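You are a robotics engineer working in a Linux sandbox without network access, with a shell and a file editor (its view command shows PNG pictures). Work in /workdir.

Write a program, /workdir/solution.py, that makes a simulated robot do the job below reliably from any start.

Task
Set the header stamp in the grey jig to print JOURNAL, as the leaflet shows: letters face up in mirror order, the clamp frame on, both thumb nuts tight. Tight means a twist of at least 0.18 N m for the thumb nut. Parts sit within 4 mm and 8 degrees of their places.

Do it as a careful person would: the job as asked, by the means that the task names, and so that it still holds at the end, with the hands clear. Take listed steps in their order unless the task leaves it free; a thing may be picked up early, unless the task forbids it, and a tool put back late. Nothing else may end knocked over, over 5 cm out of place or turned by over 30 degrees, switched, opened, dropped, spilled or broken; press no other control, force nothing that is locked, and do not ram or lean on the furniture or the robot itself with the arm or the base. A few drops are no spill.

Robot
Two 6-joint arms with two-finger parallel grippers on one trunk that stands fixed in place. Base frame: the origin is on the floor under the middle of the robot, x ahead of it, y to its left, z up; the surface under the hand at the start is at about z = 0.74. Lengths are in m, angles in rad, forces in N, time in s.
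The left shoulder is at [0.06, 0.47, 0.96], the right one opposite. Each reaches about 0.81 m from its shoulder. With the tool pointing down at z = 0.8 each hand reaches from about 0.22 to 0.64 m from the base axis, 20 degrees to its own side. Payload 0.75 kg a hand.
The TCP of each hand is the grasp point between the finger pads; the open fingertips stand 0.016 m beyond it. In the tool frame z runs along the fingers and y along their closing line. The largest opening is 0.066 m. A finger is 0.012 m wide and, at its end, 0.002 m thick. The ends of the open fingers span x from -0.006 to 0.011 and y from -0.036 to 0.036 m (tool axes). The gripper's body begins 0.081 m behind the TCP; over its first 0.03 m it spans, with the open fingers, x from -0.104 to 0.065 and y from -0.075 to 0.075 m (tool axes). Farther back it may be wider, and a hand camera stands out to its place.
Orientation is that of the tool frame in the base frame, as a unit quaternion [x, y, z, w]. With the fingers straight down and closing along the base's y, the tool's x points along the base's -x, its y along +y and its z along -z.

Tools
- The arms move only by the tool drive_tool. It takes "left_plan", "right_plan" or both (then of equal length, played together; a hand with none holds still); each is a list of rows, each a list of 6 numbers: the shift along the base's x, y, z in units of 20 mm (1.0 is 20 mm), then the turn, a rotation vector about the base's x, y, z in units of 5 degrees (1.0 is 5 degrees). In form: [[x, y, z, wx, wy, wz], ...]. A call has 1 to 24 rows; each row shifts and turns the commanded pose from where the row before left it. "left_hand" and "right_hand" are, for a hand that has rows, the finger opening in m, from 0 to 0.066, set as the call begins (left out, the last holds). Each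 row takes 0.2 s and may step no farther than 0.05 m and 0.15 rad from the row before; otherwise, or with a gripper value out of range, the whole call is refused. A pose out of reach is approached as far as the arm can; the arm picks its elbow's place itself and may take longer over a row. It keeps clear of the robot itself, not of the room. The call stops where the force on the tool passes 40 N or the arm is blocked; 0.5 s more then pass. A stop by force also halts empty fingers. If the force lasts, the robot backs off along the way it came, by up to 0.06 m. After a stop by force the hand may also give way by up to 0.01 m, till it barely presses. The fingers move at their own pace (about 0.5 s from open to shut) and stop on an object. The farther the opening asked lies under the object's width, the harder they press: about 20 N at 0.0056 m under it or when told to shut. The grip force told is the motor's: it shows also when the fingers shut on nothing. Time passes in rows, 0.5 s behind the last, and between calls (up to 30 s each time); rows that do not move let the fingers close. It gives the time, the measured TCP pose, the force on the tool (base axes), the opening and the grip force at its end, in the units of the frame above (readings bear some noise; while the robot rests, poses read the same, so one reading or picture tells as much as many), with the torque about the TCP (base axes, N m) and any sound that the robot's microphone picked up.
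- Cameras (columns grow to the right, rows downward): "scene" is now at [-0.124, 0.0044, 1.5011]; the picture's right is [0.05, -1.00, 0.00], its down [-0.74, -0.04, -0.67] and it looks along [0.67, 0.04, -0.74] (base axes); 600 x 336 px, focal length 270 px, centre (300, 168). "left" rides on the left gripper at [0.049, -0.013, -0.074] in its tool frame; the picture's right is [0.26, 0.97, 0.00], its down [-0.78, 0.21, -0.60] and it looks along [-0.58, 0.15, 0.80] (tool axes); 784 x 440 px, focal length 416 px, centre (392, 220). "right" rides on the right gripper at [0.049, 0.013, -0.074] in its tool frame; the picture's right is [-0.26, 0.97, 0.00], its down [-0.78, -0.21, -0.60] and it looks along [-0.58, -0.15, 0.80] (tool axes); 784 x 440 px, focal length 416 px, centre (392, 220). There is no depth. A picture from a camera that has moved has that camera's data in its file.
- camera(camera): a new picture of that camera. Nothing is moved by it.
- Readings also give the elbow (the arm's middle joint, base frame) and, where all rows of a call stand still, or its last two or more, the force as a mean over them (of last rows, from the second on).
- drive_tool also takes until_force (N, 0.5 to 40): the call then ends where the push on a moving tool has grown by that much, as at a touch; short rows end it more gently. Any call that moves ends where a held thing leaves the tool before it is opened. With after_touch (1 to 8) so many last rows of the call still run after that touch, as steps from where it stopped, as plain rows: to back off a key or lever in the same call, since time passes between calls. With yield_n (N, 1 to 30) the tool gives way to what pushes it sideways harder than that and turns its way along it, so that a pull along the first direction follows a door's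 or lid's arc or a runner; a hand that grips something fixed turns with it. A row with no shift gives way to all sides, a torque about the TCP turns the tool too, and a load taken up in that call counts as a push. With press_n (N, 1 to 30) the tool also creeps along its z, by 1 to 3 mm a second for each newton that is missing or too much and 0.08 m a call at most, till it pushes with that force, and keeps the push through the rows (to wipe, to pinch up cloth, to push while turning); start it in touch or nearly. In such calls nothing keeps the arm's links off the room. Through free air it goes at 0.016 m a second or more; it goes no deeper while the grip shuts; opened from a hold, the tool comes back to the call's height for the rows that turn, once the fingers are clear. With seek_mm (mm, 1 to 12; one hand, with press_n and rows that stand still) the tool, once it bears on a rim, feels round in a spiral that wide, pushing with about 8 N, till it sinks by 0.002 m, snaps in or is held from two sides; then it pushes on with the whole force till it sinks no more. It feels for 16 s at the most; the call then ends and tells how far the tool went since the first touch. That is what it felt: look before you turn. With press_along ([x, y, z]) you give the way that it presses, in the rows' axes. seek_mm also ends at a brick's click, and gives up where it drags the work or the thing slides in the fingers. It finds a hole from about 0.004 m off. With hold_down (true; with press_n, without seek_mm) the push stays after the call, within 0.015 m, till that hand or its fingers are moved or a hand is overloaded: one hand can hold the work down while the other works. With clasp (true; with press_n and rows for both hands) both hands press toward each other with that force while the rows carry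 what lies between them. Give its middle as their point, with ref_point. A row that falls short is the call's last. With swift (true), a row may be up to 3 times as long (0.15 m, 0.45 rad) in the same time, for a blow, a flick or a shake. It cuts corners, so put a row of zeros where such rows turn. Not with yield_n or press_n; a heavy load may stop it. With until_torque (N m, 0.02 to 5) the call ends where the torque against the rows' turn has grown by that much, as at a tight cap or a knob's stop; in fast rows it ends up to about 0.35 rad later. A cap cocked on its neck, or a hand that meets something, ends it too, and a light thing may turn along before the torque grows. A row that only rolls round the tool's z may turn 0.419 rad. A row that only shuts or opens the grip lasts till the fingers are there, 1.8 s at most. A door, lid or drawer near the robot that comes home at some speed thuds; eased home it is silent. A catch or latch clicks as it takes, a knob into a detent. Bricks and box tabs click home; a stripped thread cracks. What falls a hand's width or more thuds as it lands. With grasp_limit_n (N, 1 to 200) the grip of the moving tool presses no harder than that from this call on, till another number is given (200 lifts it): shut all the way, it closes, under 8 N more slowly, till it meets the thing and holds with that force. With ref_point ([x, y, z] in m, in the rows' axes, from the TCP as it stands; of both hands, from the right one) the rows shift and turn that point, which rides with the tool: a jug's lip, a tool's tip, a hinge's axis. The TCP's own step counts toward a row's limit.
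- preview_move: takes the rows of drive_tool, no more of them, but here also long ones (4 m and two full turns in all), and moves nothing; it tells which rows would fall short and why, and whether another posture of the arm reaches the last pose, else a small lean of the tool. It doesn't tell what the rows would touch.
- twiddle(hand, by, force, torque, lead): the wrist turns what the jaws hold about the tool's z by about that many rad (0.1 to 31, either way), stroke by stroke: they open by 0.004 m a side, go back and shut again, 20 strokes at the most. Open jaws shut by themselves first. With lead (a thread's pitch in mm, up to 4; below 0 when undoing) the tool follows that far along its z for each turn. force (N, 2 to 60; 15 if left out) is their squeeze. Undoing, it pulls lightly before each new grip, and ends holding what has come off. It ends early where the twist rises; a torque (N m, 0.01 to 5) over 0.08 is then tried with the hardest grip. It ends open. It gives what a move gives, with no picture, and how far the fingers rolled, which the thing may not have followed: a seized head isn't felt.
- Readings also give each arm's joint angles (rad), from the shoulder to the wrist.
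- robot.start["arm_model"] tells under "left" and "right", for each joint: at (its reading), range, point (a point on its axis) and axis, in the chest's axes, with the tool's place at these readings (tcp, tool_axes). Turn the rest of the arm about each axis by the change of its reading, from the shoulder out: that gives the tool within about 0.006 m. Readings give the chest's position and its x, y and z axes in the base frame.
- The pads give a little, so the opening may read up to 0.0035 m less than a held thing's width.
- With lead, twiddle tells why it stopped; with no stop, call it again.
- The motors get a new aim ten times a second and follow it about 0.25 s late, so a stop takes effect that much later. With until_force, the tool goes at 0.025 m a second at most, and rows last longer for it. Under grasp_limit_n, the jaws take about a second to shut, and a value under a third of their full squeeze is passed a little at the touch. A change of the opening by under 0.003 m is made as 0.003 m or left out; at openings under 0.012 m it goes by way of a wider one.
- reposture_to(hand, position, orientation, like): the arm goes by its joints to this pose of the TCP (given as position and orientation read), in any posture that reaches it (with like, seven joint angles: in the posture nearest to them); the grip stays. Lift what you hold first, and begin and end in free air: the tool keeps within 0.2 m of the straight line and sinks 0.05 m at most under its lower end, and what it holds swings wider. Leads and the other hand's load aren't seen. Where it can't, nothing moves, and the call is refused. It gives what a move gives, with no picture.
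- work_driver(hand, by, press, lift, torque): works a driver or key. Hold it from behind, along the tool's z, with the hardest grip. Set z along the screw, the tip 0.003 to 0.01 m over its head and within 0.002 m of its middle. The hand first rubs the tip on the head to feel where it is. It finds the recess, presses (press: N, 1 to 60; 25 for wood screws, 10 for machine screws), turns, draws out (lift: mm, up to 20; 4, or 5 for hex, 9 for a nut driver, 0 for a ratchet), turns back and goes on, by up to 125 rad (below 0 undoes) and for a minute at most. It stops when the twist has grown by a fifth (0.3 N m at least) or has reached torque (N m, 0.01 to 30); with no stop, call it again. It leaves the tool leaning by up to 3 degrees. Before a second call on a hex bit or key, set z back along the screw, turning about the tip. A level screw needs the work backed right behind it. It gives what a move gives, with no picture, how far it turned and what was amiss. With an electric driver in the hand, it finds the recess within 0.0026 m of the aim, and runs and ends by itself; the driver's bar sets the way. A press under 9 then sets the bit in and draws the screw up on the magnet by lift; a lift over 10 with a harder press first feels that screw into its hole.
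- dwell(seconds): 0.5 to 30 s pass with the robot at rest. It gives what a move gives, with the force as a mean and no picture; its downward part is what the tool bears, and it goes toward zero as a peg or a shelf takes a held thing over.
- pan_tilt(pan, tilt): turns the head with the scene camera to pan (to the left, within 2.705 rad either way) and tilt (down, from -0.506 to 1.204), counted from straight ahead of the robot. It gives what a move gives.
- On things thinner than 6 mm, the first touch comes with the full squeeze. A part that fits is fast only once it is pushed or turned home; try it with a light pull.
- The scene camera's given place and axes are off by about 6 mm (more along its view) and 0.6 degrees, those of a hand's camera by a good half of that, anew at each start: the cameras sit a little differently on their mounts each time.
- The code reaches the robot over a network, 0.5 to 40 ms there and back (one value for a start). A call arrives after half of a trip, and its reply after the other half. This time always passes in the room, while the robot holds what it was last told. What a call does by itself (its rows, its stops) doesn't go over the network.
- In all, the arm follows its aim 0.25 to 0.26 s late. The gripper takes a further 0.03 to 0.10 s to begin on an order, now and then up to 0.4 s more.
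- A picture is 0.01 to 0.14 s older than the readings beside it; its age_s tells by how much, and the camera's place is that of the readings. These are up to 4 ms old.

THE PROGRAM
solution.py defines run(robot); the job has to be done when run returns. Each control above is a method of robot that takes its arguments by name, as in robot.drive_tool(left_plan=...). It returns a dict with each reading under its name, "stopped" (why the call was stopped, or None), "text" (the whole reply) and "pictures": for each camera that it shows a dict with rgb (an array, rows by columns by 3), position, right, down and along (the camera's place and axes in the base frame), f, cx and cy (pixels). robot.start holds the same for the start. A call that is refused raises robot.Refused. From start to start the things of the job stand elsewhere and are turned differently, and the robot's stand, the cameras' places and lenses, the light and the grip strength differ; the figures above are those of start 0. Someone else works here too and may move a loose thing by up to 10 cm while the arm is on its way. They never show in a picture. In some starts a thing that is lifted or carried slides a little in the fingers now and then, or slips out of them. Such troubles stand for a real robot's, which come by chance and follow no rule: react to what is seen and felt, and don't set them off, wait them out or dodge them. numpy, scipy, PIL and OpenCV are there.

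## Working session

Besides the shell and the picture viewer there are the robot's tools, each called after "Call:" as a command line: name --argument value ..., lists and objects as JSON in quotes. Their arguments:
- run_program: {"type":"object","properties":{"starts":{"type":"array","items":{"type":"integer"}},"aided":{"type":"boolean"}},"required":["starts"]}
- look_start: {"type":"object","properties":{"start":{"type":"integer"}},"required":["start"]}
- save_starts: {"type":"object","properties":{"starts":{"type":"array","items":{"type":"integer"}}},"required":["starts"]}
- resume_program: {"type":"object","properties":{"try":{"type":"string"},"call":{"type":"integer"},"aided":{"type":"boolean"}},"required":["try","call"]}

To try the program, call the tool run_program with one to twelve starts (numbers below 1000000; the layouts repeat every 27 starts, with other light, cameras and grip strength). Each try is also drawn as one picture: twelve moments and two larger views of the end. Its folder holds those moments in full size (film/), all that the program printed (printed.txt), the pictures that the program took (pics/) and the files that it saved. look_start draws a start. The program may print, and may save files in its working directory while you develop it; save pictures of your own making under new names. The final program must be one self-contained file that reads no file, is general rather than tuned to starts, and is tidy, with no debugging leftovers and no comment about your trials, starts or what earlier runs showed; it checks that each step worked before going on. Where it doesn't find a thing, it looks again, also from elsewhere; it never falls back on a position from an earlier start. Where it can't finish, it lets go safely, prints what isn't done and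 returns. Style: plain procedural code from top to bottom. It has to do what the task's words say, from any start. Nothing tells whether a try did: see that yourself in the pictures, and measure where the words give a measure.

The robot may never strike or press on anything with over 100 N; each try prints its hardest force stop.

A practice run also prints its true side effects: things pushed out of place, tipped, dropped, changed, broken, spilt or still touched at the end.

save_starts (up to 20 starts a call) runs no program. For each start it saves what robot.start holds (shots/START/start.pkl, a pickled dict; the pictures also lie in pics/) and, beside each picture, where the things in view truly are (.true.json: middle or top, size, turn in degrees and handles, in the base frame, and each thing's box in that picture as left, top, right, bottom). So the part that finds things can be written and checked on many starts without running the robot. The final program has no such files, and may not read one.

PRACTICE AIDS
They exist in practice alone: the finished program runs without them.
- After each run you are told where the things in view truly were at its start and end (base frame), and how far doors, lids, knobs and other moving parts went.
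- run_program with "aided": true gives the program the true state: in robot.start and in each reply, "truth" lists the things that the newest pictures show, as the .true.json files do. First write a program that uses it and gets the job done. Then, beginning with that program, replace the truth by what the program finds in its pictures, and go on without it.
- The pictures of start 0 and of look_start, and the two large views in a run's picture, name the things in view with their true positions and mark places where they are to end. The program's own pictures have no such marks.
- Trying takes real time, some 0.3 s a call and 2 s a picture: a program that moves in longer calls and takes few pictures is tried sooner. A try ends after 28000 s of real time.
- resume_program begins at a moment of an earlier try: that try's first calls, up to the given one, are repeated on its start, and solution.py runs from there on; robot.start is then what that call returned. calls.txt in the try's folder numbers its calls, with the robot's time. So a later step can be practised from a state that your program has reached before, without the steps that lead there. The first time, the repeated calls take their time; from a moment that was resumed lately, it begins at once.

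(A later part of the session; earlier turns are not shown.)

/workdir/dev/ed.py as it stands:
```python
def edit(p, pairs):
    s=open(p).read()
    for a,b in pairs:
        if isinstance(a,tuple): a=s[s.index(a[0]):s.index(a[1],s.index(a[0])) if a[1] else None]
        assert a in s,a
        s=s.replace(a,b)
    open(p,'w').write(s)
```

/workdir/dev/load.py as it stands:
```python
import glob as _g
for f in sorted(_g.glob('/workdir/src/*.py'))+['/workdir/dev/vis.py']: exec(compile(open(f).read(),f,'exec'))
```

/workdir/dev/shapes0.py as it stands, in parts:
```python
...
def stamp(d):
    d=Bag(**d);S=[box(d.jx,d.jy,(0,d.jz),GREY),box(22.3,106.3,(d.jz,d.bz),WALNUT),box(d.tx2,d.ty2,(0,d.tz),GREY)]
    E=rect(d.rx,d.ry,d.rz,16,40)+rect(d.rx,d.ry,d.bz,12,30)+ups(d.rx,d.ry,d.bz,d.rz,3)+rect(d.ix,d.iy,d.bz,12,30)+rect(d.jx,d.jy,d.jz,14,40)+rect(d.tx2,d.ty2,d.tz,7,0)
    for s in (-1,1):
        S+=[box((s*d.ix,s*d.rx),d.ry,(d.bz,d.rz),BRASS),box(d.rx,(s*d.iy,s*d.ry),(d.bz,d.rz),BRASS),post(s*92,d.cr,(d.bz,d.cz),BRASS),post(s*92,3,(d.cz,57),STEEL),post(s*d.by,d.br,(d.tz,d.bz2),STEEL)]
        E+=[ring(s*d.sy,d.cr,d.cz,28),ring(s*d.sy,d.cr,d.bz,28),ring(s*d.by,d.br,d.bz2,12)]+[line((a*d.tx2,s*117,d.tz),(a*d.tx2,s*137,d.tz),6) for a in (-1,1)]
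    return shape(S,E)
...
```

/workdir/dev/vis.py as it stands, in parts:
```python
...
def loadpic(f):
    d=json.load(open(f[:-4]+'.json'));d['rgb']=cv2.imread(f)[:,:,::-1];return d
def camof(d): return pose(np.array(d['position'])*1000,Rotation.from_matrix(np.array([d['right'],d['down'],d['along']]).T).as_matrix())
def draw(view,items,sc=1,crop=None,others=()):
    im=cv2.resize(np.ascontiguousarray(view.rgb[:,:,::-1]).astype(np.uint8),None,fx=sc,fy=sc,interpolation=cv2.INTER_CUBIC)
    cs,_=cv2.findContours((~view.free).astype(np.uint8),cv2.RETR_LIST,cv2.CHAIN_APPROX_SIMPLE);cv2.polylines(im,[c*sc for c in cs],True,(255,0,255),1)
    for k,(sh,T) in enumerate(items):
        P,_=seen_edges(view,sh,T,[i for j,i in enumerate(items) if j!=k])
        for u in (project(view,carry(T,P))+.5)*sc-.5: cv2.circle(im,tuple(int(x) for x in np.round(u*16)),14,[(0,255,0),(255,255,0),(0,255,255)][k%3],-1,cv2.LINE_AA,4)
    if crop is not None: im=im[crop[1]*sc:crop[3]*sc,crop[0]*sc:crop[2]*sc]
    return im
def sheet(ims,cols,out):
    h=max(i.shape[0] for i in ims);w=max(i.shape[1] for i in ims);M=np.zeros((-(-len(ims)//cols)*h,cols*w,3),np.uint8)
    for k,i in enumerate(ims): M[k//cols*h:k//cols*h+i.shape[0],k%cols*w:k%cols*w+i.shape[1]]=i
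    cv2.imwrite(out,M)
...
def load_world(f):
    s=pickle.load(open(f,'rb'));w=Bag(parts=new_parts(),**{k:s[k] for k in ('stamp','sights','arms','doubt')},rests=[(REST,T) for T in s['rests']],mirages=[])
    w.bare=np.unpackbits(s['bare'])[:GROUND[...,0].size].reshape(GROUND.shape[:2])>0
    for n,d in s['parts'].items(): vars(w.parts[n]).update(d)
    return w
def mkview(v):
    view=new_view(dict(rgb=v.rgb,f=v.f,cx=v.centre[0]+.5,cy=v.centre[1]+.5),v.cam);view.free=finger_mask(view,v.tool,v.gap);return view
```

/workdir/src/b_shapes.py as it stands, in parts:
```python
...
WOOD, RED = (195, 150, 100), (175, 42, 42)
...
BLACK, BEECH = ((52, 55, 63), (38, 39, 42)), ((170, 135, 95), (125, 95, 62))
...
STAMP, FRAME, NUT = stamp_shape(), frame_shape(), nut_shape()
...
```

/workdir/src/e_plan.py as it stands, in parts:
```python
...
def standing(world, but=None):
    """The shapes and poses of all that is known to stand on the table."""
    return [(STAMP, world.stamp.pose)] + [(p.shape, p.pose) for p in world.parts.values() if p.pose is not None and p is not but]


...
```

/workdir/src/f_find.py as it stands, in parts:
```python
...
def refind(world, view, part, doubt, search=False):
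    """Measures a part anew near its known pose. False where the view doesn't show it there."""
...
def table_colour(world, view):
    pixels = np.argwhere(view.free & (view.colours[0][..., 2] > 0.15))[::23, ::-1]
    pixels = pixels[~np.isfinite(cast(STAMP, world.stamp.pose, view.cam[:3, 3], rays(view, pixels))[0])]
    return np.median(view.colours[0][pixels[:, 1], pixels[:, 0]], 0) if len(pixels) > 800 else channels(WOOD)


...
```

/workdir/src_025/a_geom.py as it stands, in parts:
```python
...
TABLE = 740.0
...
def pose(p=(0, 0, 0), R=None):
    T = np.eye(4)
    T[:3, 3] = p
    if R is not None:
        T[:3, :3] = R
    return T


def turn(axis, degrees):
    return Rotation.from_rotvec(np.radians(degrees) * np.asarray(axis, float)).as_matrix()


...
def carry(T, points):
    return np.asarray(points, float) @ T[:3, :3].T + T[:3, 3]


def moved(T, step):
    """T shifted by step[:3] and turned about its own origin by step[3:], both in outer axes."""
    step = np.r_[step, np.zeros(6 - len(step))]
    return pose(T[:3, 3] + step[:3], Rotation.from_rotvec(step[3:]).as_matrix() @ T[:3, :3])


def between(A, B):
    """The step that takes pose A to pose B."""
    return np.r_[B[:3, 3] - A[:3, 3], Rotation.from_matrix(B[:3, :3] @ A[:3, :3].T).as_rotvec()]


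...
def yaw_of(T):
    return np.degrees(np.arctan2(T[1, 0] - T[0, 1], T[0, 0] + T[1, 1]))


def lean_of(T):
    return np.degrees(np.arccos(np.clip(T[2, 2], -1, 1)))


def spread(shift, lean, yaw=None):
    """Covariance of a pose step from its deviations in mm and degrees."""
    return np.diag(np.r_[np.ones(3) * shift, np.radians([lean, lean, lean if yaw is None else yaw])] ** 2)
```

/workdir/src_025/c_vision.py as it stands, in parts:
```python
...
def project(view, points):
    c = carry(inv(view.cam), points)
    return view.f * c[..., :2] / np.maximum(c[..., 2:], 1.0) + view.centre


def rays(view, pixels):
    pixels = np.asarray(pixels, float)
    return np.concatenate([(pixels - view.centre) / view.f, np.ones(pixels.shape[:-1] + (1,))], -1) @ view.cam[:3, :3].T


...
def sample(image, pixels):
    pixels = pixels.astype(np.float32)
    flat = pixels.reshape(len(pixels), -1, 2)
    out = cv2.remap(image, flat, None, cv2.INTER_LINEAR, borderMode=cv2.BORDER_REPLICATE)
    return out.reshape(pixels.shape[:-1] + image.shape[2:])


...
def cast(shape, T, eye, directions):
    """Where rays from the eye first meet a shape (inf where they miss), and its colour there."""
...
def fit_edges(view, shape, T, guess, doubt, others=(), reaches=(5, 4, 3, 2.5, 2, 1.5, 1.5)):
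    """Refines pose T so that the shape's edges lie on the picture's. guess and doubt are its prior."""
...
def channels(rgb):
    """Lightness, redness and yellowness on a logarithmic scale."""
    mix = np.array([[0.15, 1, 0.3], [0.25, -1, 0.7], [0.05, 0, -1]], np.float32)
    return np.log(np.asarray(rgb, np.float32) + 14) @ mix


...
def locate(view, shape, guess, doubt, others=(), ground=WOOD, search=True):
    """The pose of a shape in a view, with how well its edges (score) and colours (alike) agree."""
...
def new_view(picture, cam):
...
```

View /workdir/v/a.png

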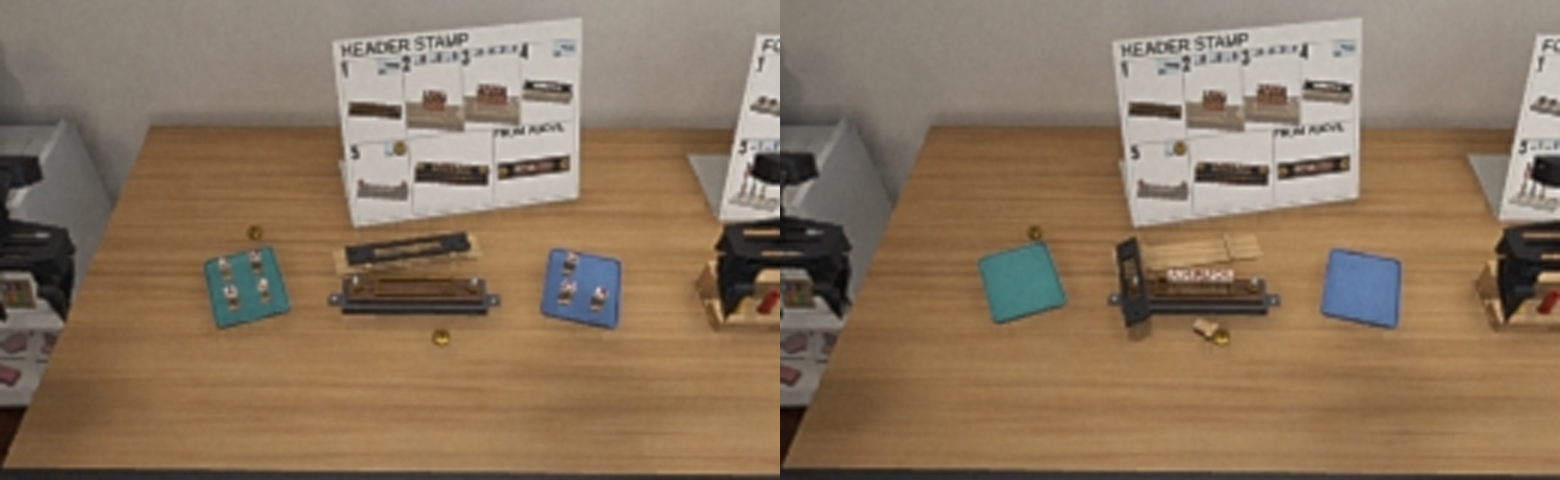

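```bash
cd /workdir; cat > dev/t9.py <<'EOF'
exec(open('/workdir/dev/load.py').read())
w=load_world('runs/028_start29/state_245.pkl'); w.parts['frame'].pose=None
V={v.call:v for v in pickle.load(open('runs/028_start29/views.pkl','rb'))}
def frame_signs(world, view):
    light, red, yellow = np.moveaxis(view.colours[0] - table_colour(world, view) + channels(WOOD) - channels(BLACK[0]), -1, 0)
    return light,red,yellow
d=loadpic('runs/028_start29/pics/321_scene.png'); scene=new_view(d,camof(d))
fit = locate(scene, STAMP, w.stamp.pose, spread(8, 0.05), standing(w)[1:]); scene.cam = moved(scene.cam, between(fit.pose, w.stamp.pose)[:3])
ims=[]
for view in [scene]+[mkview(V[c]) for c in (247,288,301)]:
    l,r,y=frame_signs(w,view)
    ims+= [view.rgb[:,:,::-1].astype(np.uint8), np.clip(np.dstack([128+l*150,128+r*300,128+y*200]),0,255).astype(np.uint8)]
    print(table_colour(w,view),channels(WOOD))
sheet(ims,2,'v/a.png')
for view,pts in ((scene,[(287,155),(287,162),(300,162),(300,158),(240,155),(300,100),(360,155)]),(mkview(V[247]),[(440,240),(400,230),(370,100),(430,70),(770,50)]),(mkview(V[288]),[(570,50),(500,240),(350,95),(350,120),(30,150),(740,170)]),(mkview(V[301]),[(400,230),(320,20),(200,60),(200,80),(700,150)])):
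    S=np.dstack(frame_signs(w,view)); print([ (p,np.round(S[p[1],p[0]],2).tolist()) for p in pts])
EOF
python3 dev/t9.py
```

```text
[2.19 0.24 0.41] [2.31 0.24 0.44]
[2.29 0.24 0.36] [2.31 0.24 0.44]
[2.24 0.25 0.42] [2.31 0.24 0.44]
[2.22 0.28 0.45] [2.31 0.24 0.44]
[((287, 155), [0.12999999523162842, 0.25, 0.5099999904632568]), ((287, 162), [0.03999999910593033, 0.07999999821186066, 0.1599999964237213]), ((300, 162), [0.10000000149011612, 0.12999999523162842, 0.23999999463558197]), ((300, 158), [0.14000000059604645, 0.28999999165534973, 0.5299999713897705]), ((240, 155), [0.3499999940395355, -0.36000001430511475, 0.03999999910593033]), ((300, 100), [0.550000011920929, 0.10000000149011612, 0.2199999988079071]), ((360, 155), [0.41999998688697815, -0.1899999976158142, -0.17000000178813934])]
[((440, 240), [-0.10999999940395355, 0.05999999865889549, 0.18000000715255737]), ((400, 230), [0.1899999976158142, 0.07000000029802322, 0.1899999976158142]), ((370, 100), [0.4099999964237213, 0.07000000029802322, 0.20000000298023224]), ((430, 70), [0.3700000047683716, 0.07999999821186066, 0.20999999344348907]), ((770, 50), [0.019999999552965164, 0.17000000178813934, 0.30000001192092896])]
[((570, 50), [0.009999999776482582, 0.20000000298023224, 0.33000001311302185]), ((500, 240), [0.09000000357627869, 0.10000000149011612, 0.20000000298023224]), ((350, 95), [-0.1599999964237213, 0.20000000298023224, 0.3199999928474426]), ((350, 120), [-0.14000000059604645, 0.36000001430511475, 0.44999998807907104]), ((30, 150), [0.44999998807907104, -0.1599999964237213, -0.18000000715255737]), ((740, 170), [-0.10999999940395355, 0.2199999988079071, 0.3799999952316284])]
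[((400, 230), [0.07000000029802322, 0.07999999821186066, 0.1899999976158142]), ((320, 20), [0.07000000029802322, 0.05000000074505806, 0.1599999964237213]), ((200, 60), [0.3199999928474426, 0.019999999552965164, 0.11999999731779099]), ((200, 80), [0.30000001192092896, 0.27000001072883606, 0.36000001430511475]), ((700, 150), [0.4399999976158142, -0.4399999976158142, -0.0])]
```

View /workdir/v/a.png

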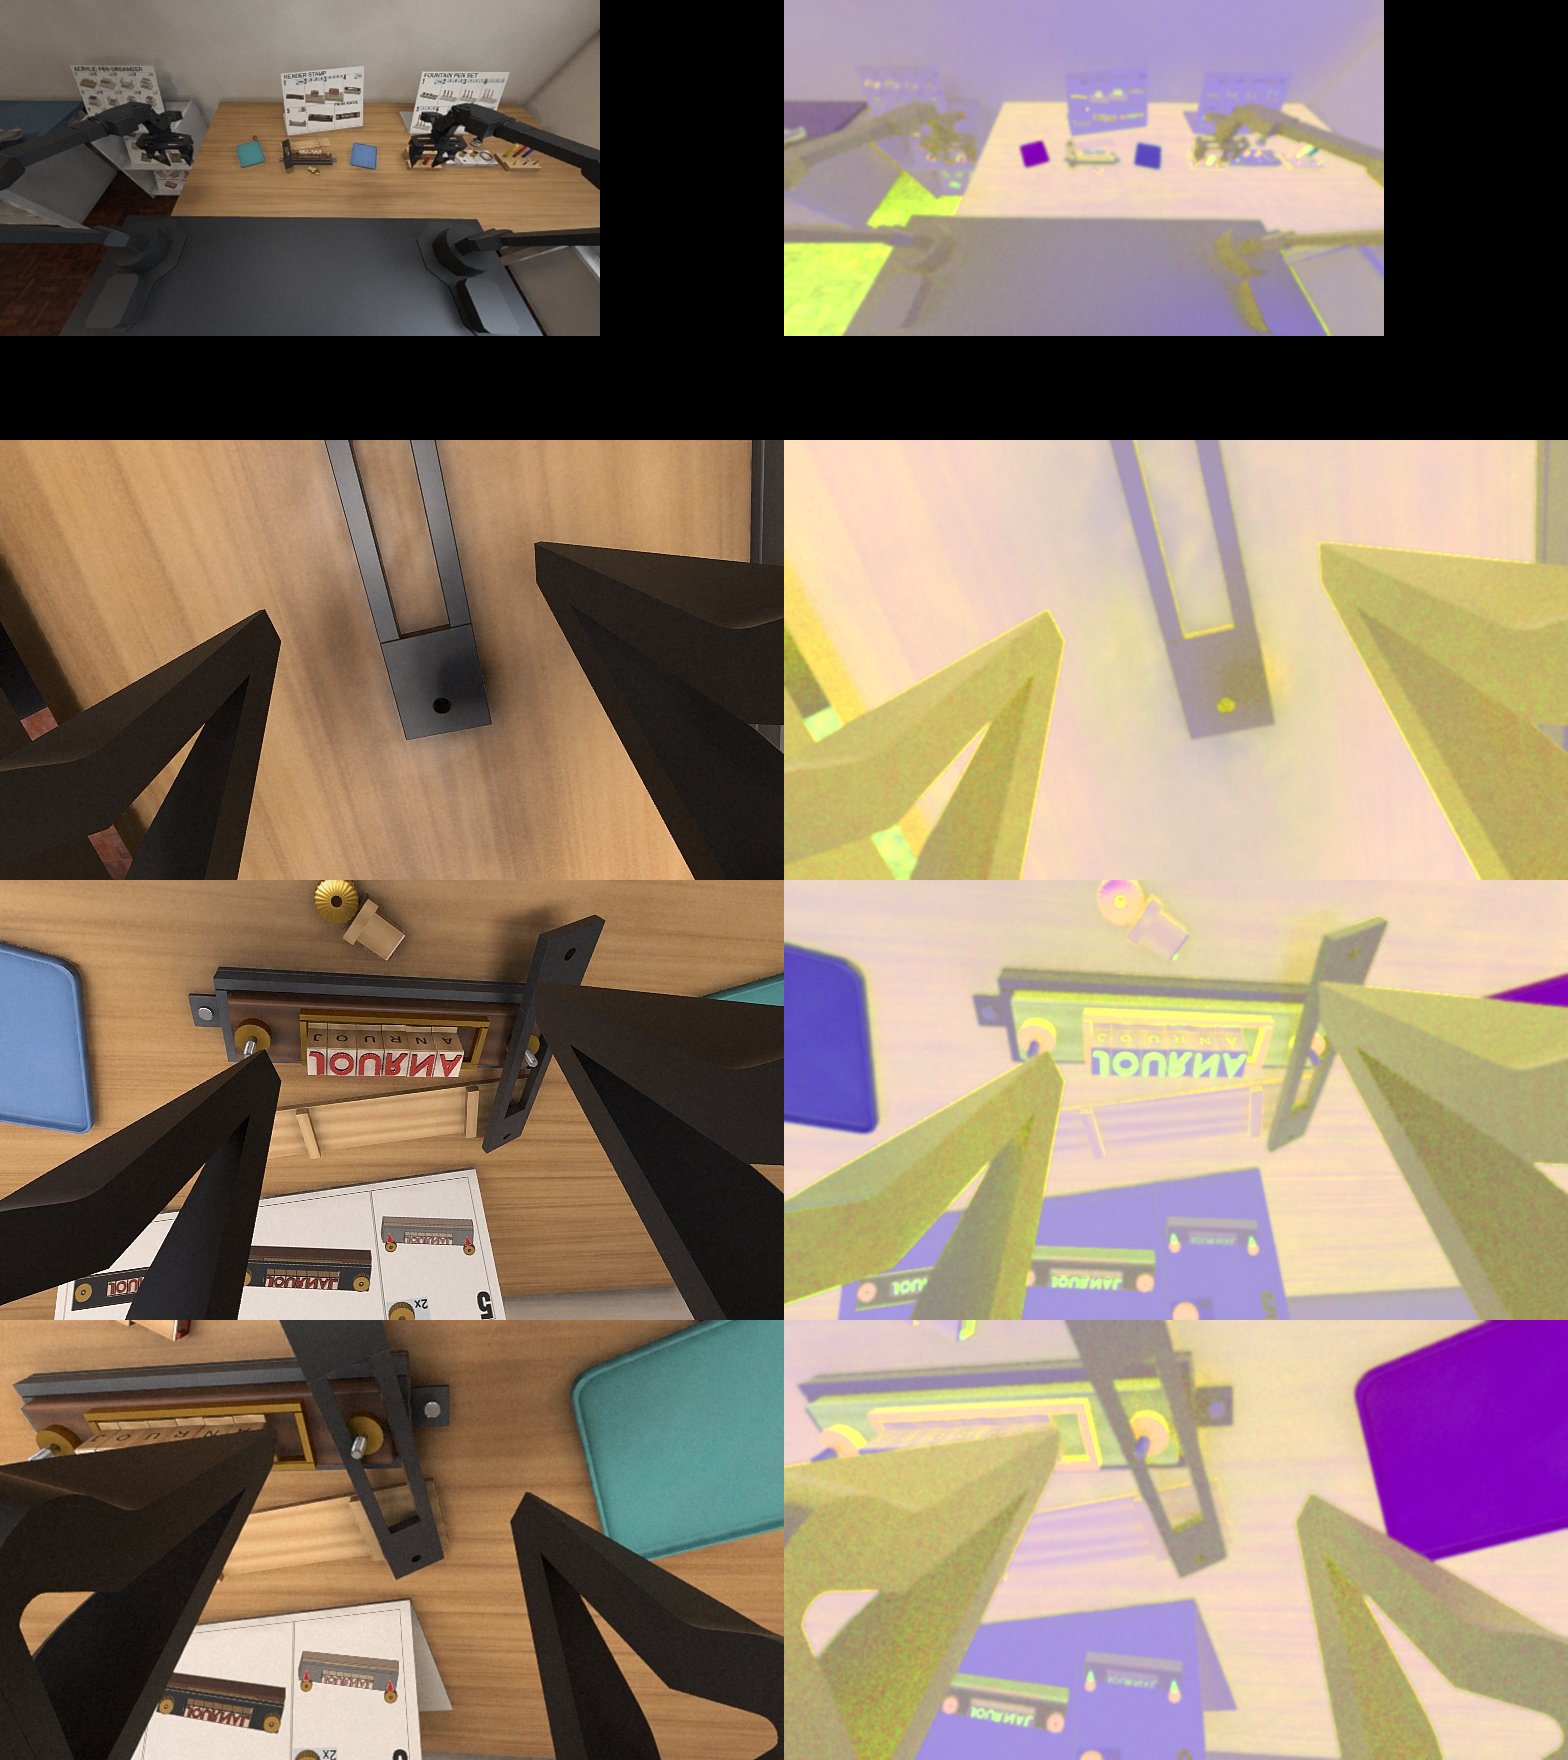

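```bash
cd /workdir; cat > dev/t9.py <<'EOF'
exec(open('/workdir/dev/load.py').read())
w=load_world('runs/028_start29/state_245.pkl'); w.parts['frame'].pose=None
V={v.call:v for v in pickle.load(open('runs/028_start29/views.pkl','rb'))}
FRAME_SPOTS = np.array([(x, y, 4) for x in (-15, 0, 15) for y in range(-100, 101, 10) if x or abs(y) > 60], float)
FRAME_BORDER = np.array([(x, y, 4) for x in (-28, 0, 28) for y in range(-114, 115, 19) if x or not 50 < abs(y) < 110], float)

def frame_signs(world, view):
    """1 where a view has the frame's colour, -1 where it has another, 0 where the grey jig or a finger hides the answer."""
    lighter, redder, yellower = np.moveaxis(view.colours[0] - table_colour(world, view), -1, 0)
    signs = np.where((np.hypot(redder + 0.18, yellower + 0.36) < 0.18) & (lighter < 0.02), 1, -1).astype(np.float32) * view.free
    v, u = np.nonzero(signs > 0)
    depth, colour = cast(STAMP, world.stamp.pose, view.cam[:3, 3], rays(view, np.c_[u, v]))
    signs[v, u] = np.isinf(depth) | (colour[:, 0] > colour[:, 2])
    return np.pad(signs[1:-1, 1:-1], 1)

def frame_worth(views, steps, blur):
    R = Rotation.from_euler("yxz", steps[:, 3:]).as_matrix()
    spots, border = (points @ R.transpose(0, 2, 1) + steps[:, None, :3] for points in (FRAME_SPOTS, FRAME_BORDER))
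    foot = spots[..., 2].min(1) - TABLE
    worth = -np.abs(foot - 4) / 400 - np.maximum(0, -foot) / 20
    for view in views:
        signs = cv2.GaussianBlur(view.signs, (0, 0), 0.3 + blur * view.f / (view.cam[2, 3] - TABLE))
        worth += sample(signs, project(view, spots)).mean(1) - 0.5 * np.maximum(0, sample(signs, project(view, border))).mean(1)
    return worth

def frame_by_signs(world, views, seed=0):
    rng, y = np.random.default_rng(seed), world.stamp.pose[1, 3]
    low, high = np.array([[270, y - 300, TABLE, -1.6, -0.6, -3], [680, y + 300, TABLE + 70, 1.6, 0.6, 3]])
    steps = rng.uniform(low, high, (30000, 6)) * [1, 1, 1, 0.4, 0.6, 1]
    for size in np.geomspace(10, 0.7, 14):
        best = steps[np.argsort(-frame_worth(views, steps, 0.6 * size))[:int(20 + 30 * size)]]
        steps = np.clip(best[rng.integers(len(best), size=5000)] + size * rng.standard_normal((5000, 6)) * [1, 1, 1, 0.04, 0.012, 0.012], low, high)
    frame_by_signs.w=frame_worth(views,best[:1],0)[0]
    return pose(best[0, :3], Rotation.from_euler("yxz", best[0, 3:]).as_matrix())

def head(n):
    d=loadpic(f'runs/028_start29/pics/{n}_scene.png'); scene=new_view(d,camof(d))
    fit = locate(scene, STAMP, w.stamp.pose, spread(8, 0.05), standing(w)[1:]); scene.cam = moved(scene.cam, between(fit.pose, w.stamp.pose)[:3]); return scene
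if __name__=='__main__':
  scene=head(321); H={c:mkview(V[c]) for c in (283,288,290,301,303,297)}
  for v in [scene,*H.values()]: v.signs=frame_signs(w,v)
  ims=[]
  for cs in ([],[301],[301,303],[288],[288,290],[283],[297],[283,301]):
    for seed in (0,1):
      views=[scene]+[H[c] for c in cs]; t0=time.time(); T=frame_by_signs(w,views,seed); t1=time.time()-t0
      p=w.parts['frame']; p.pose=T; p.fallen=False
      r=cs and refind(w,views[-1],p,spread(4,4),True)
      print(cs,np.round(carry(T,4*Z)),round(lean_of(T)),round(yaw_of(T)%180),f'{frame_by_signs.w:.2f} {t1:.1f}s',r,np.round(carry(p.pose,4*Z)),round(lean_of(p.pose)),round(yaw_of(p.pose)%180),flush=True); T=p.pose; p.pose=None
    ims.append(draw(views[-1],[(FRAME,T)]))
  sheet(ims,2,'v/a.png')
EOF
python3 dev/t9.py
```

```text
[] [485. -34. 766.] 50 172 0.58 2.3s [] [485. -34. 766.] 50 172
[] [492. -35. 757.] 50 178 0.58 1.5s [] [492. -35. 757.] 50 178
[301] [529.  66. 781.] 48 107 0.66 3.5s False [529.  66. 781.] 48 107
[301] [529.  67. 781.] 49 107 0.66 3.4s False [529.  67. 781.] 49 107
[301, 303] [530.  67. 782.] 54 106 1.39 4.8s True [528.  66. 778.] 44 102
[301, 303] [529.  65. 775.] 47 102 1.32 4.8s True [527.  64. 776.] 42 102
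[288] [526.  58. 785.] 84 84 0.64 4.1s False [526.  58. 785.] 84 84
[288] [527.  57. 785.] 85 85 0.64 4.0s False [527.  57. 785.] 85 85
[288, 290] [533.  69. 771.] 23 103 1.42 4.8s True [532.  68. 773.] 25 101
[288, 290] [533.  69. 771.] 22 103 1.40 5.7s True [532.  68. 773.] 25 101
[283] [530.  65. 776.] 56 105 0.59 3.9s False [530.  65. 776.] 56 105
[283] [529.  65. 777.] 57 105 0.56 7.1s False [529.  65. 777.] 57 105
[297] [682.   1. 813.] 38 95 0.19 3.1s False [682.   1. 813.] 38 95
[297] [682.   1. 813.] 38 95 0.19 3.7s False [682.   1. 813.] 38 95
[283, 301] [530.  65. 775.] 51 105 1.27 5.1s False [530.  65. 775.] 51 105
[283, 301] [530.  66. 777.] 53 105 1.25 4.4s False [530.  66. 777.] 53 105
```

```bash
cd /workdir; python3 - <<'EOF'
exec(open('dev/ed.py').read())
edit('dev/t9.py',[
(('    signs = np.where((np.hypot','def frame_worth'),'''    dark = (np.hypot(redder + 0.18, yellower + 0.36) < 0.18) & (lighter < 0.02)
    depth, colour = cast(STAMP, world.stamp.pose, view.cam[:3, 3], rays(view, np.argwhere(view.free)[:, ::-1]))
    jig = np.zeros(dark.shape, np.uint8)
    jig[view.free] = colour[:, 2] > colour[:, 0]
    unknown = dark & (cv2.dilate(jig, np.ones((5, 5), np.uint8)) > 0) | ~view.free
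    return np.pad(np.where(unknown, 0, 2.0 * dark - 1)[1:-1, 1:-1], 1).astype(np.float32)

'''),
("      r=cs and refind(w,views[-1],p,spread(4,4),True)\n","""      r=0
      if cs:
        fits=[fit_edges(views[-1],FRAME,G,G,spread(4,5),standing(w,p),(6,5,5,4,3,2.5,2,1.5,1.5)) for a in range(-90,90,10) for s in (-4,0,4) for G in [T@pose((0,s,4),turn(Y,a))@pose(-4*Z)]]
        f=max(fits,key=evidence); p.pose=f.pose; r=f'{f.score:.2f} {f.count} {time.time()-t0:.1f}s'
"""),
])
EOF
python3 dev/t9.py
```

```text
[] [450.   6. 808.] 49 120 0.11 3.3s 0 [450.   6. 808.] 49 120
[] [450.   6. 808.] 49 120 0.11 2.3s 0 [450.   6. 808.] 49 120
[301] [528.  68. 785.] 57 106 0.47 2.3s 0.76 323 5.7s [528.  65. 776.] 25 100
[301] [528.  68. 785.] 56 106 0.47 3.3s 0.76 323 6.7s [528.  65. 776.] 25 100
[301, 303] [529.  68. 783.] 56 106 1.21 4.2s 0.75 354 7.8s [527.  65. 777.] 24 100
[301, 303] [530.  68. 783.] 54 106 1.20 3.9s 0.75 354 8.0s [527.  65. 777.] 24 100
[288] [527.  58. 785.] 83 84 0.52 3.2s 0.78 273 7.1s [525.  61. 782.] 153 43
[288] [534.  68. 770.] 21 103 0.50 3.2s 0.83 336 6.2s [529.  65. 775.] 25 100
[288, 290] [531.  67. 774.] 20 103 1.24 3.3s 0.86 310 6.2s [530.  66. 775.] 25 101
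[288, 290] [531.  67. 774.] 20 103 1.24 4.1s 0.87 309 7.9s [530.  66. 775.] 25 100
[283] [528.  67. 781.] 59 105 0.38 2.3s 0.76 283 4.6s [528.  65. 777.] 25 100
[283] [528.  67. 781.] 59 105 0.37 2.6s 0.75 283 5.1s [528.  65. 777.] 26 100
[297] [682.   0. 813.] 38 95 0.19 3.0s 0.66 106 5.6s [684.   1. 808.] 35 91
[297] [682.  51. 813.] 32 63 0.27 3.4s 0.79 176 6.3s [686.  48. 813.] 33 66
[283, 301] [530.  67. 779.] 51 104 1.05 3.6s 0.77 323 6.3s [528.  65. 776.] 25 100
[283, 301] [529.  67. 780.] 52 104 1.04 6.2s 0.76 323 9.1s [528.  65. 776.] 25 100
```

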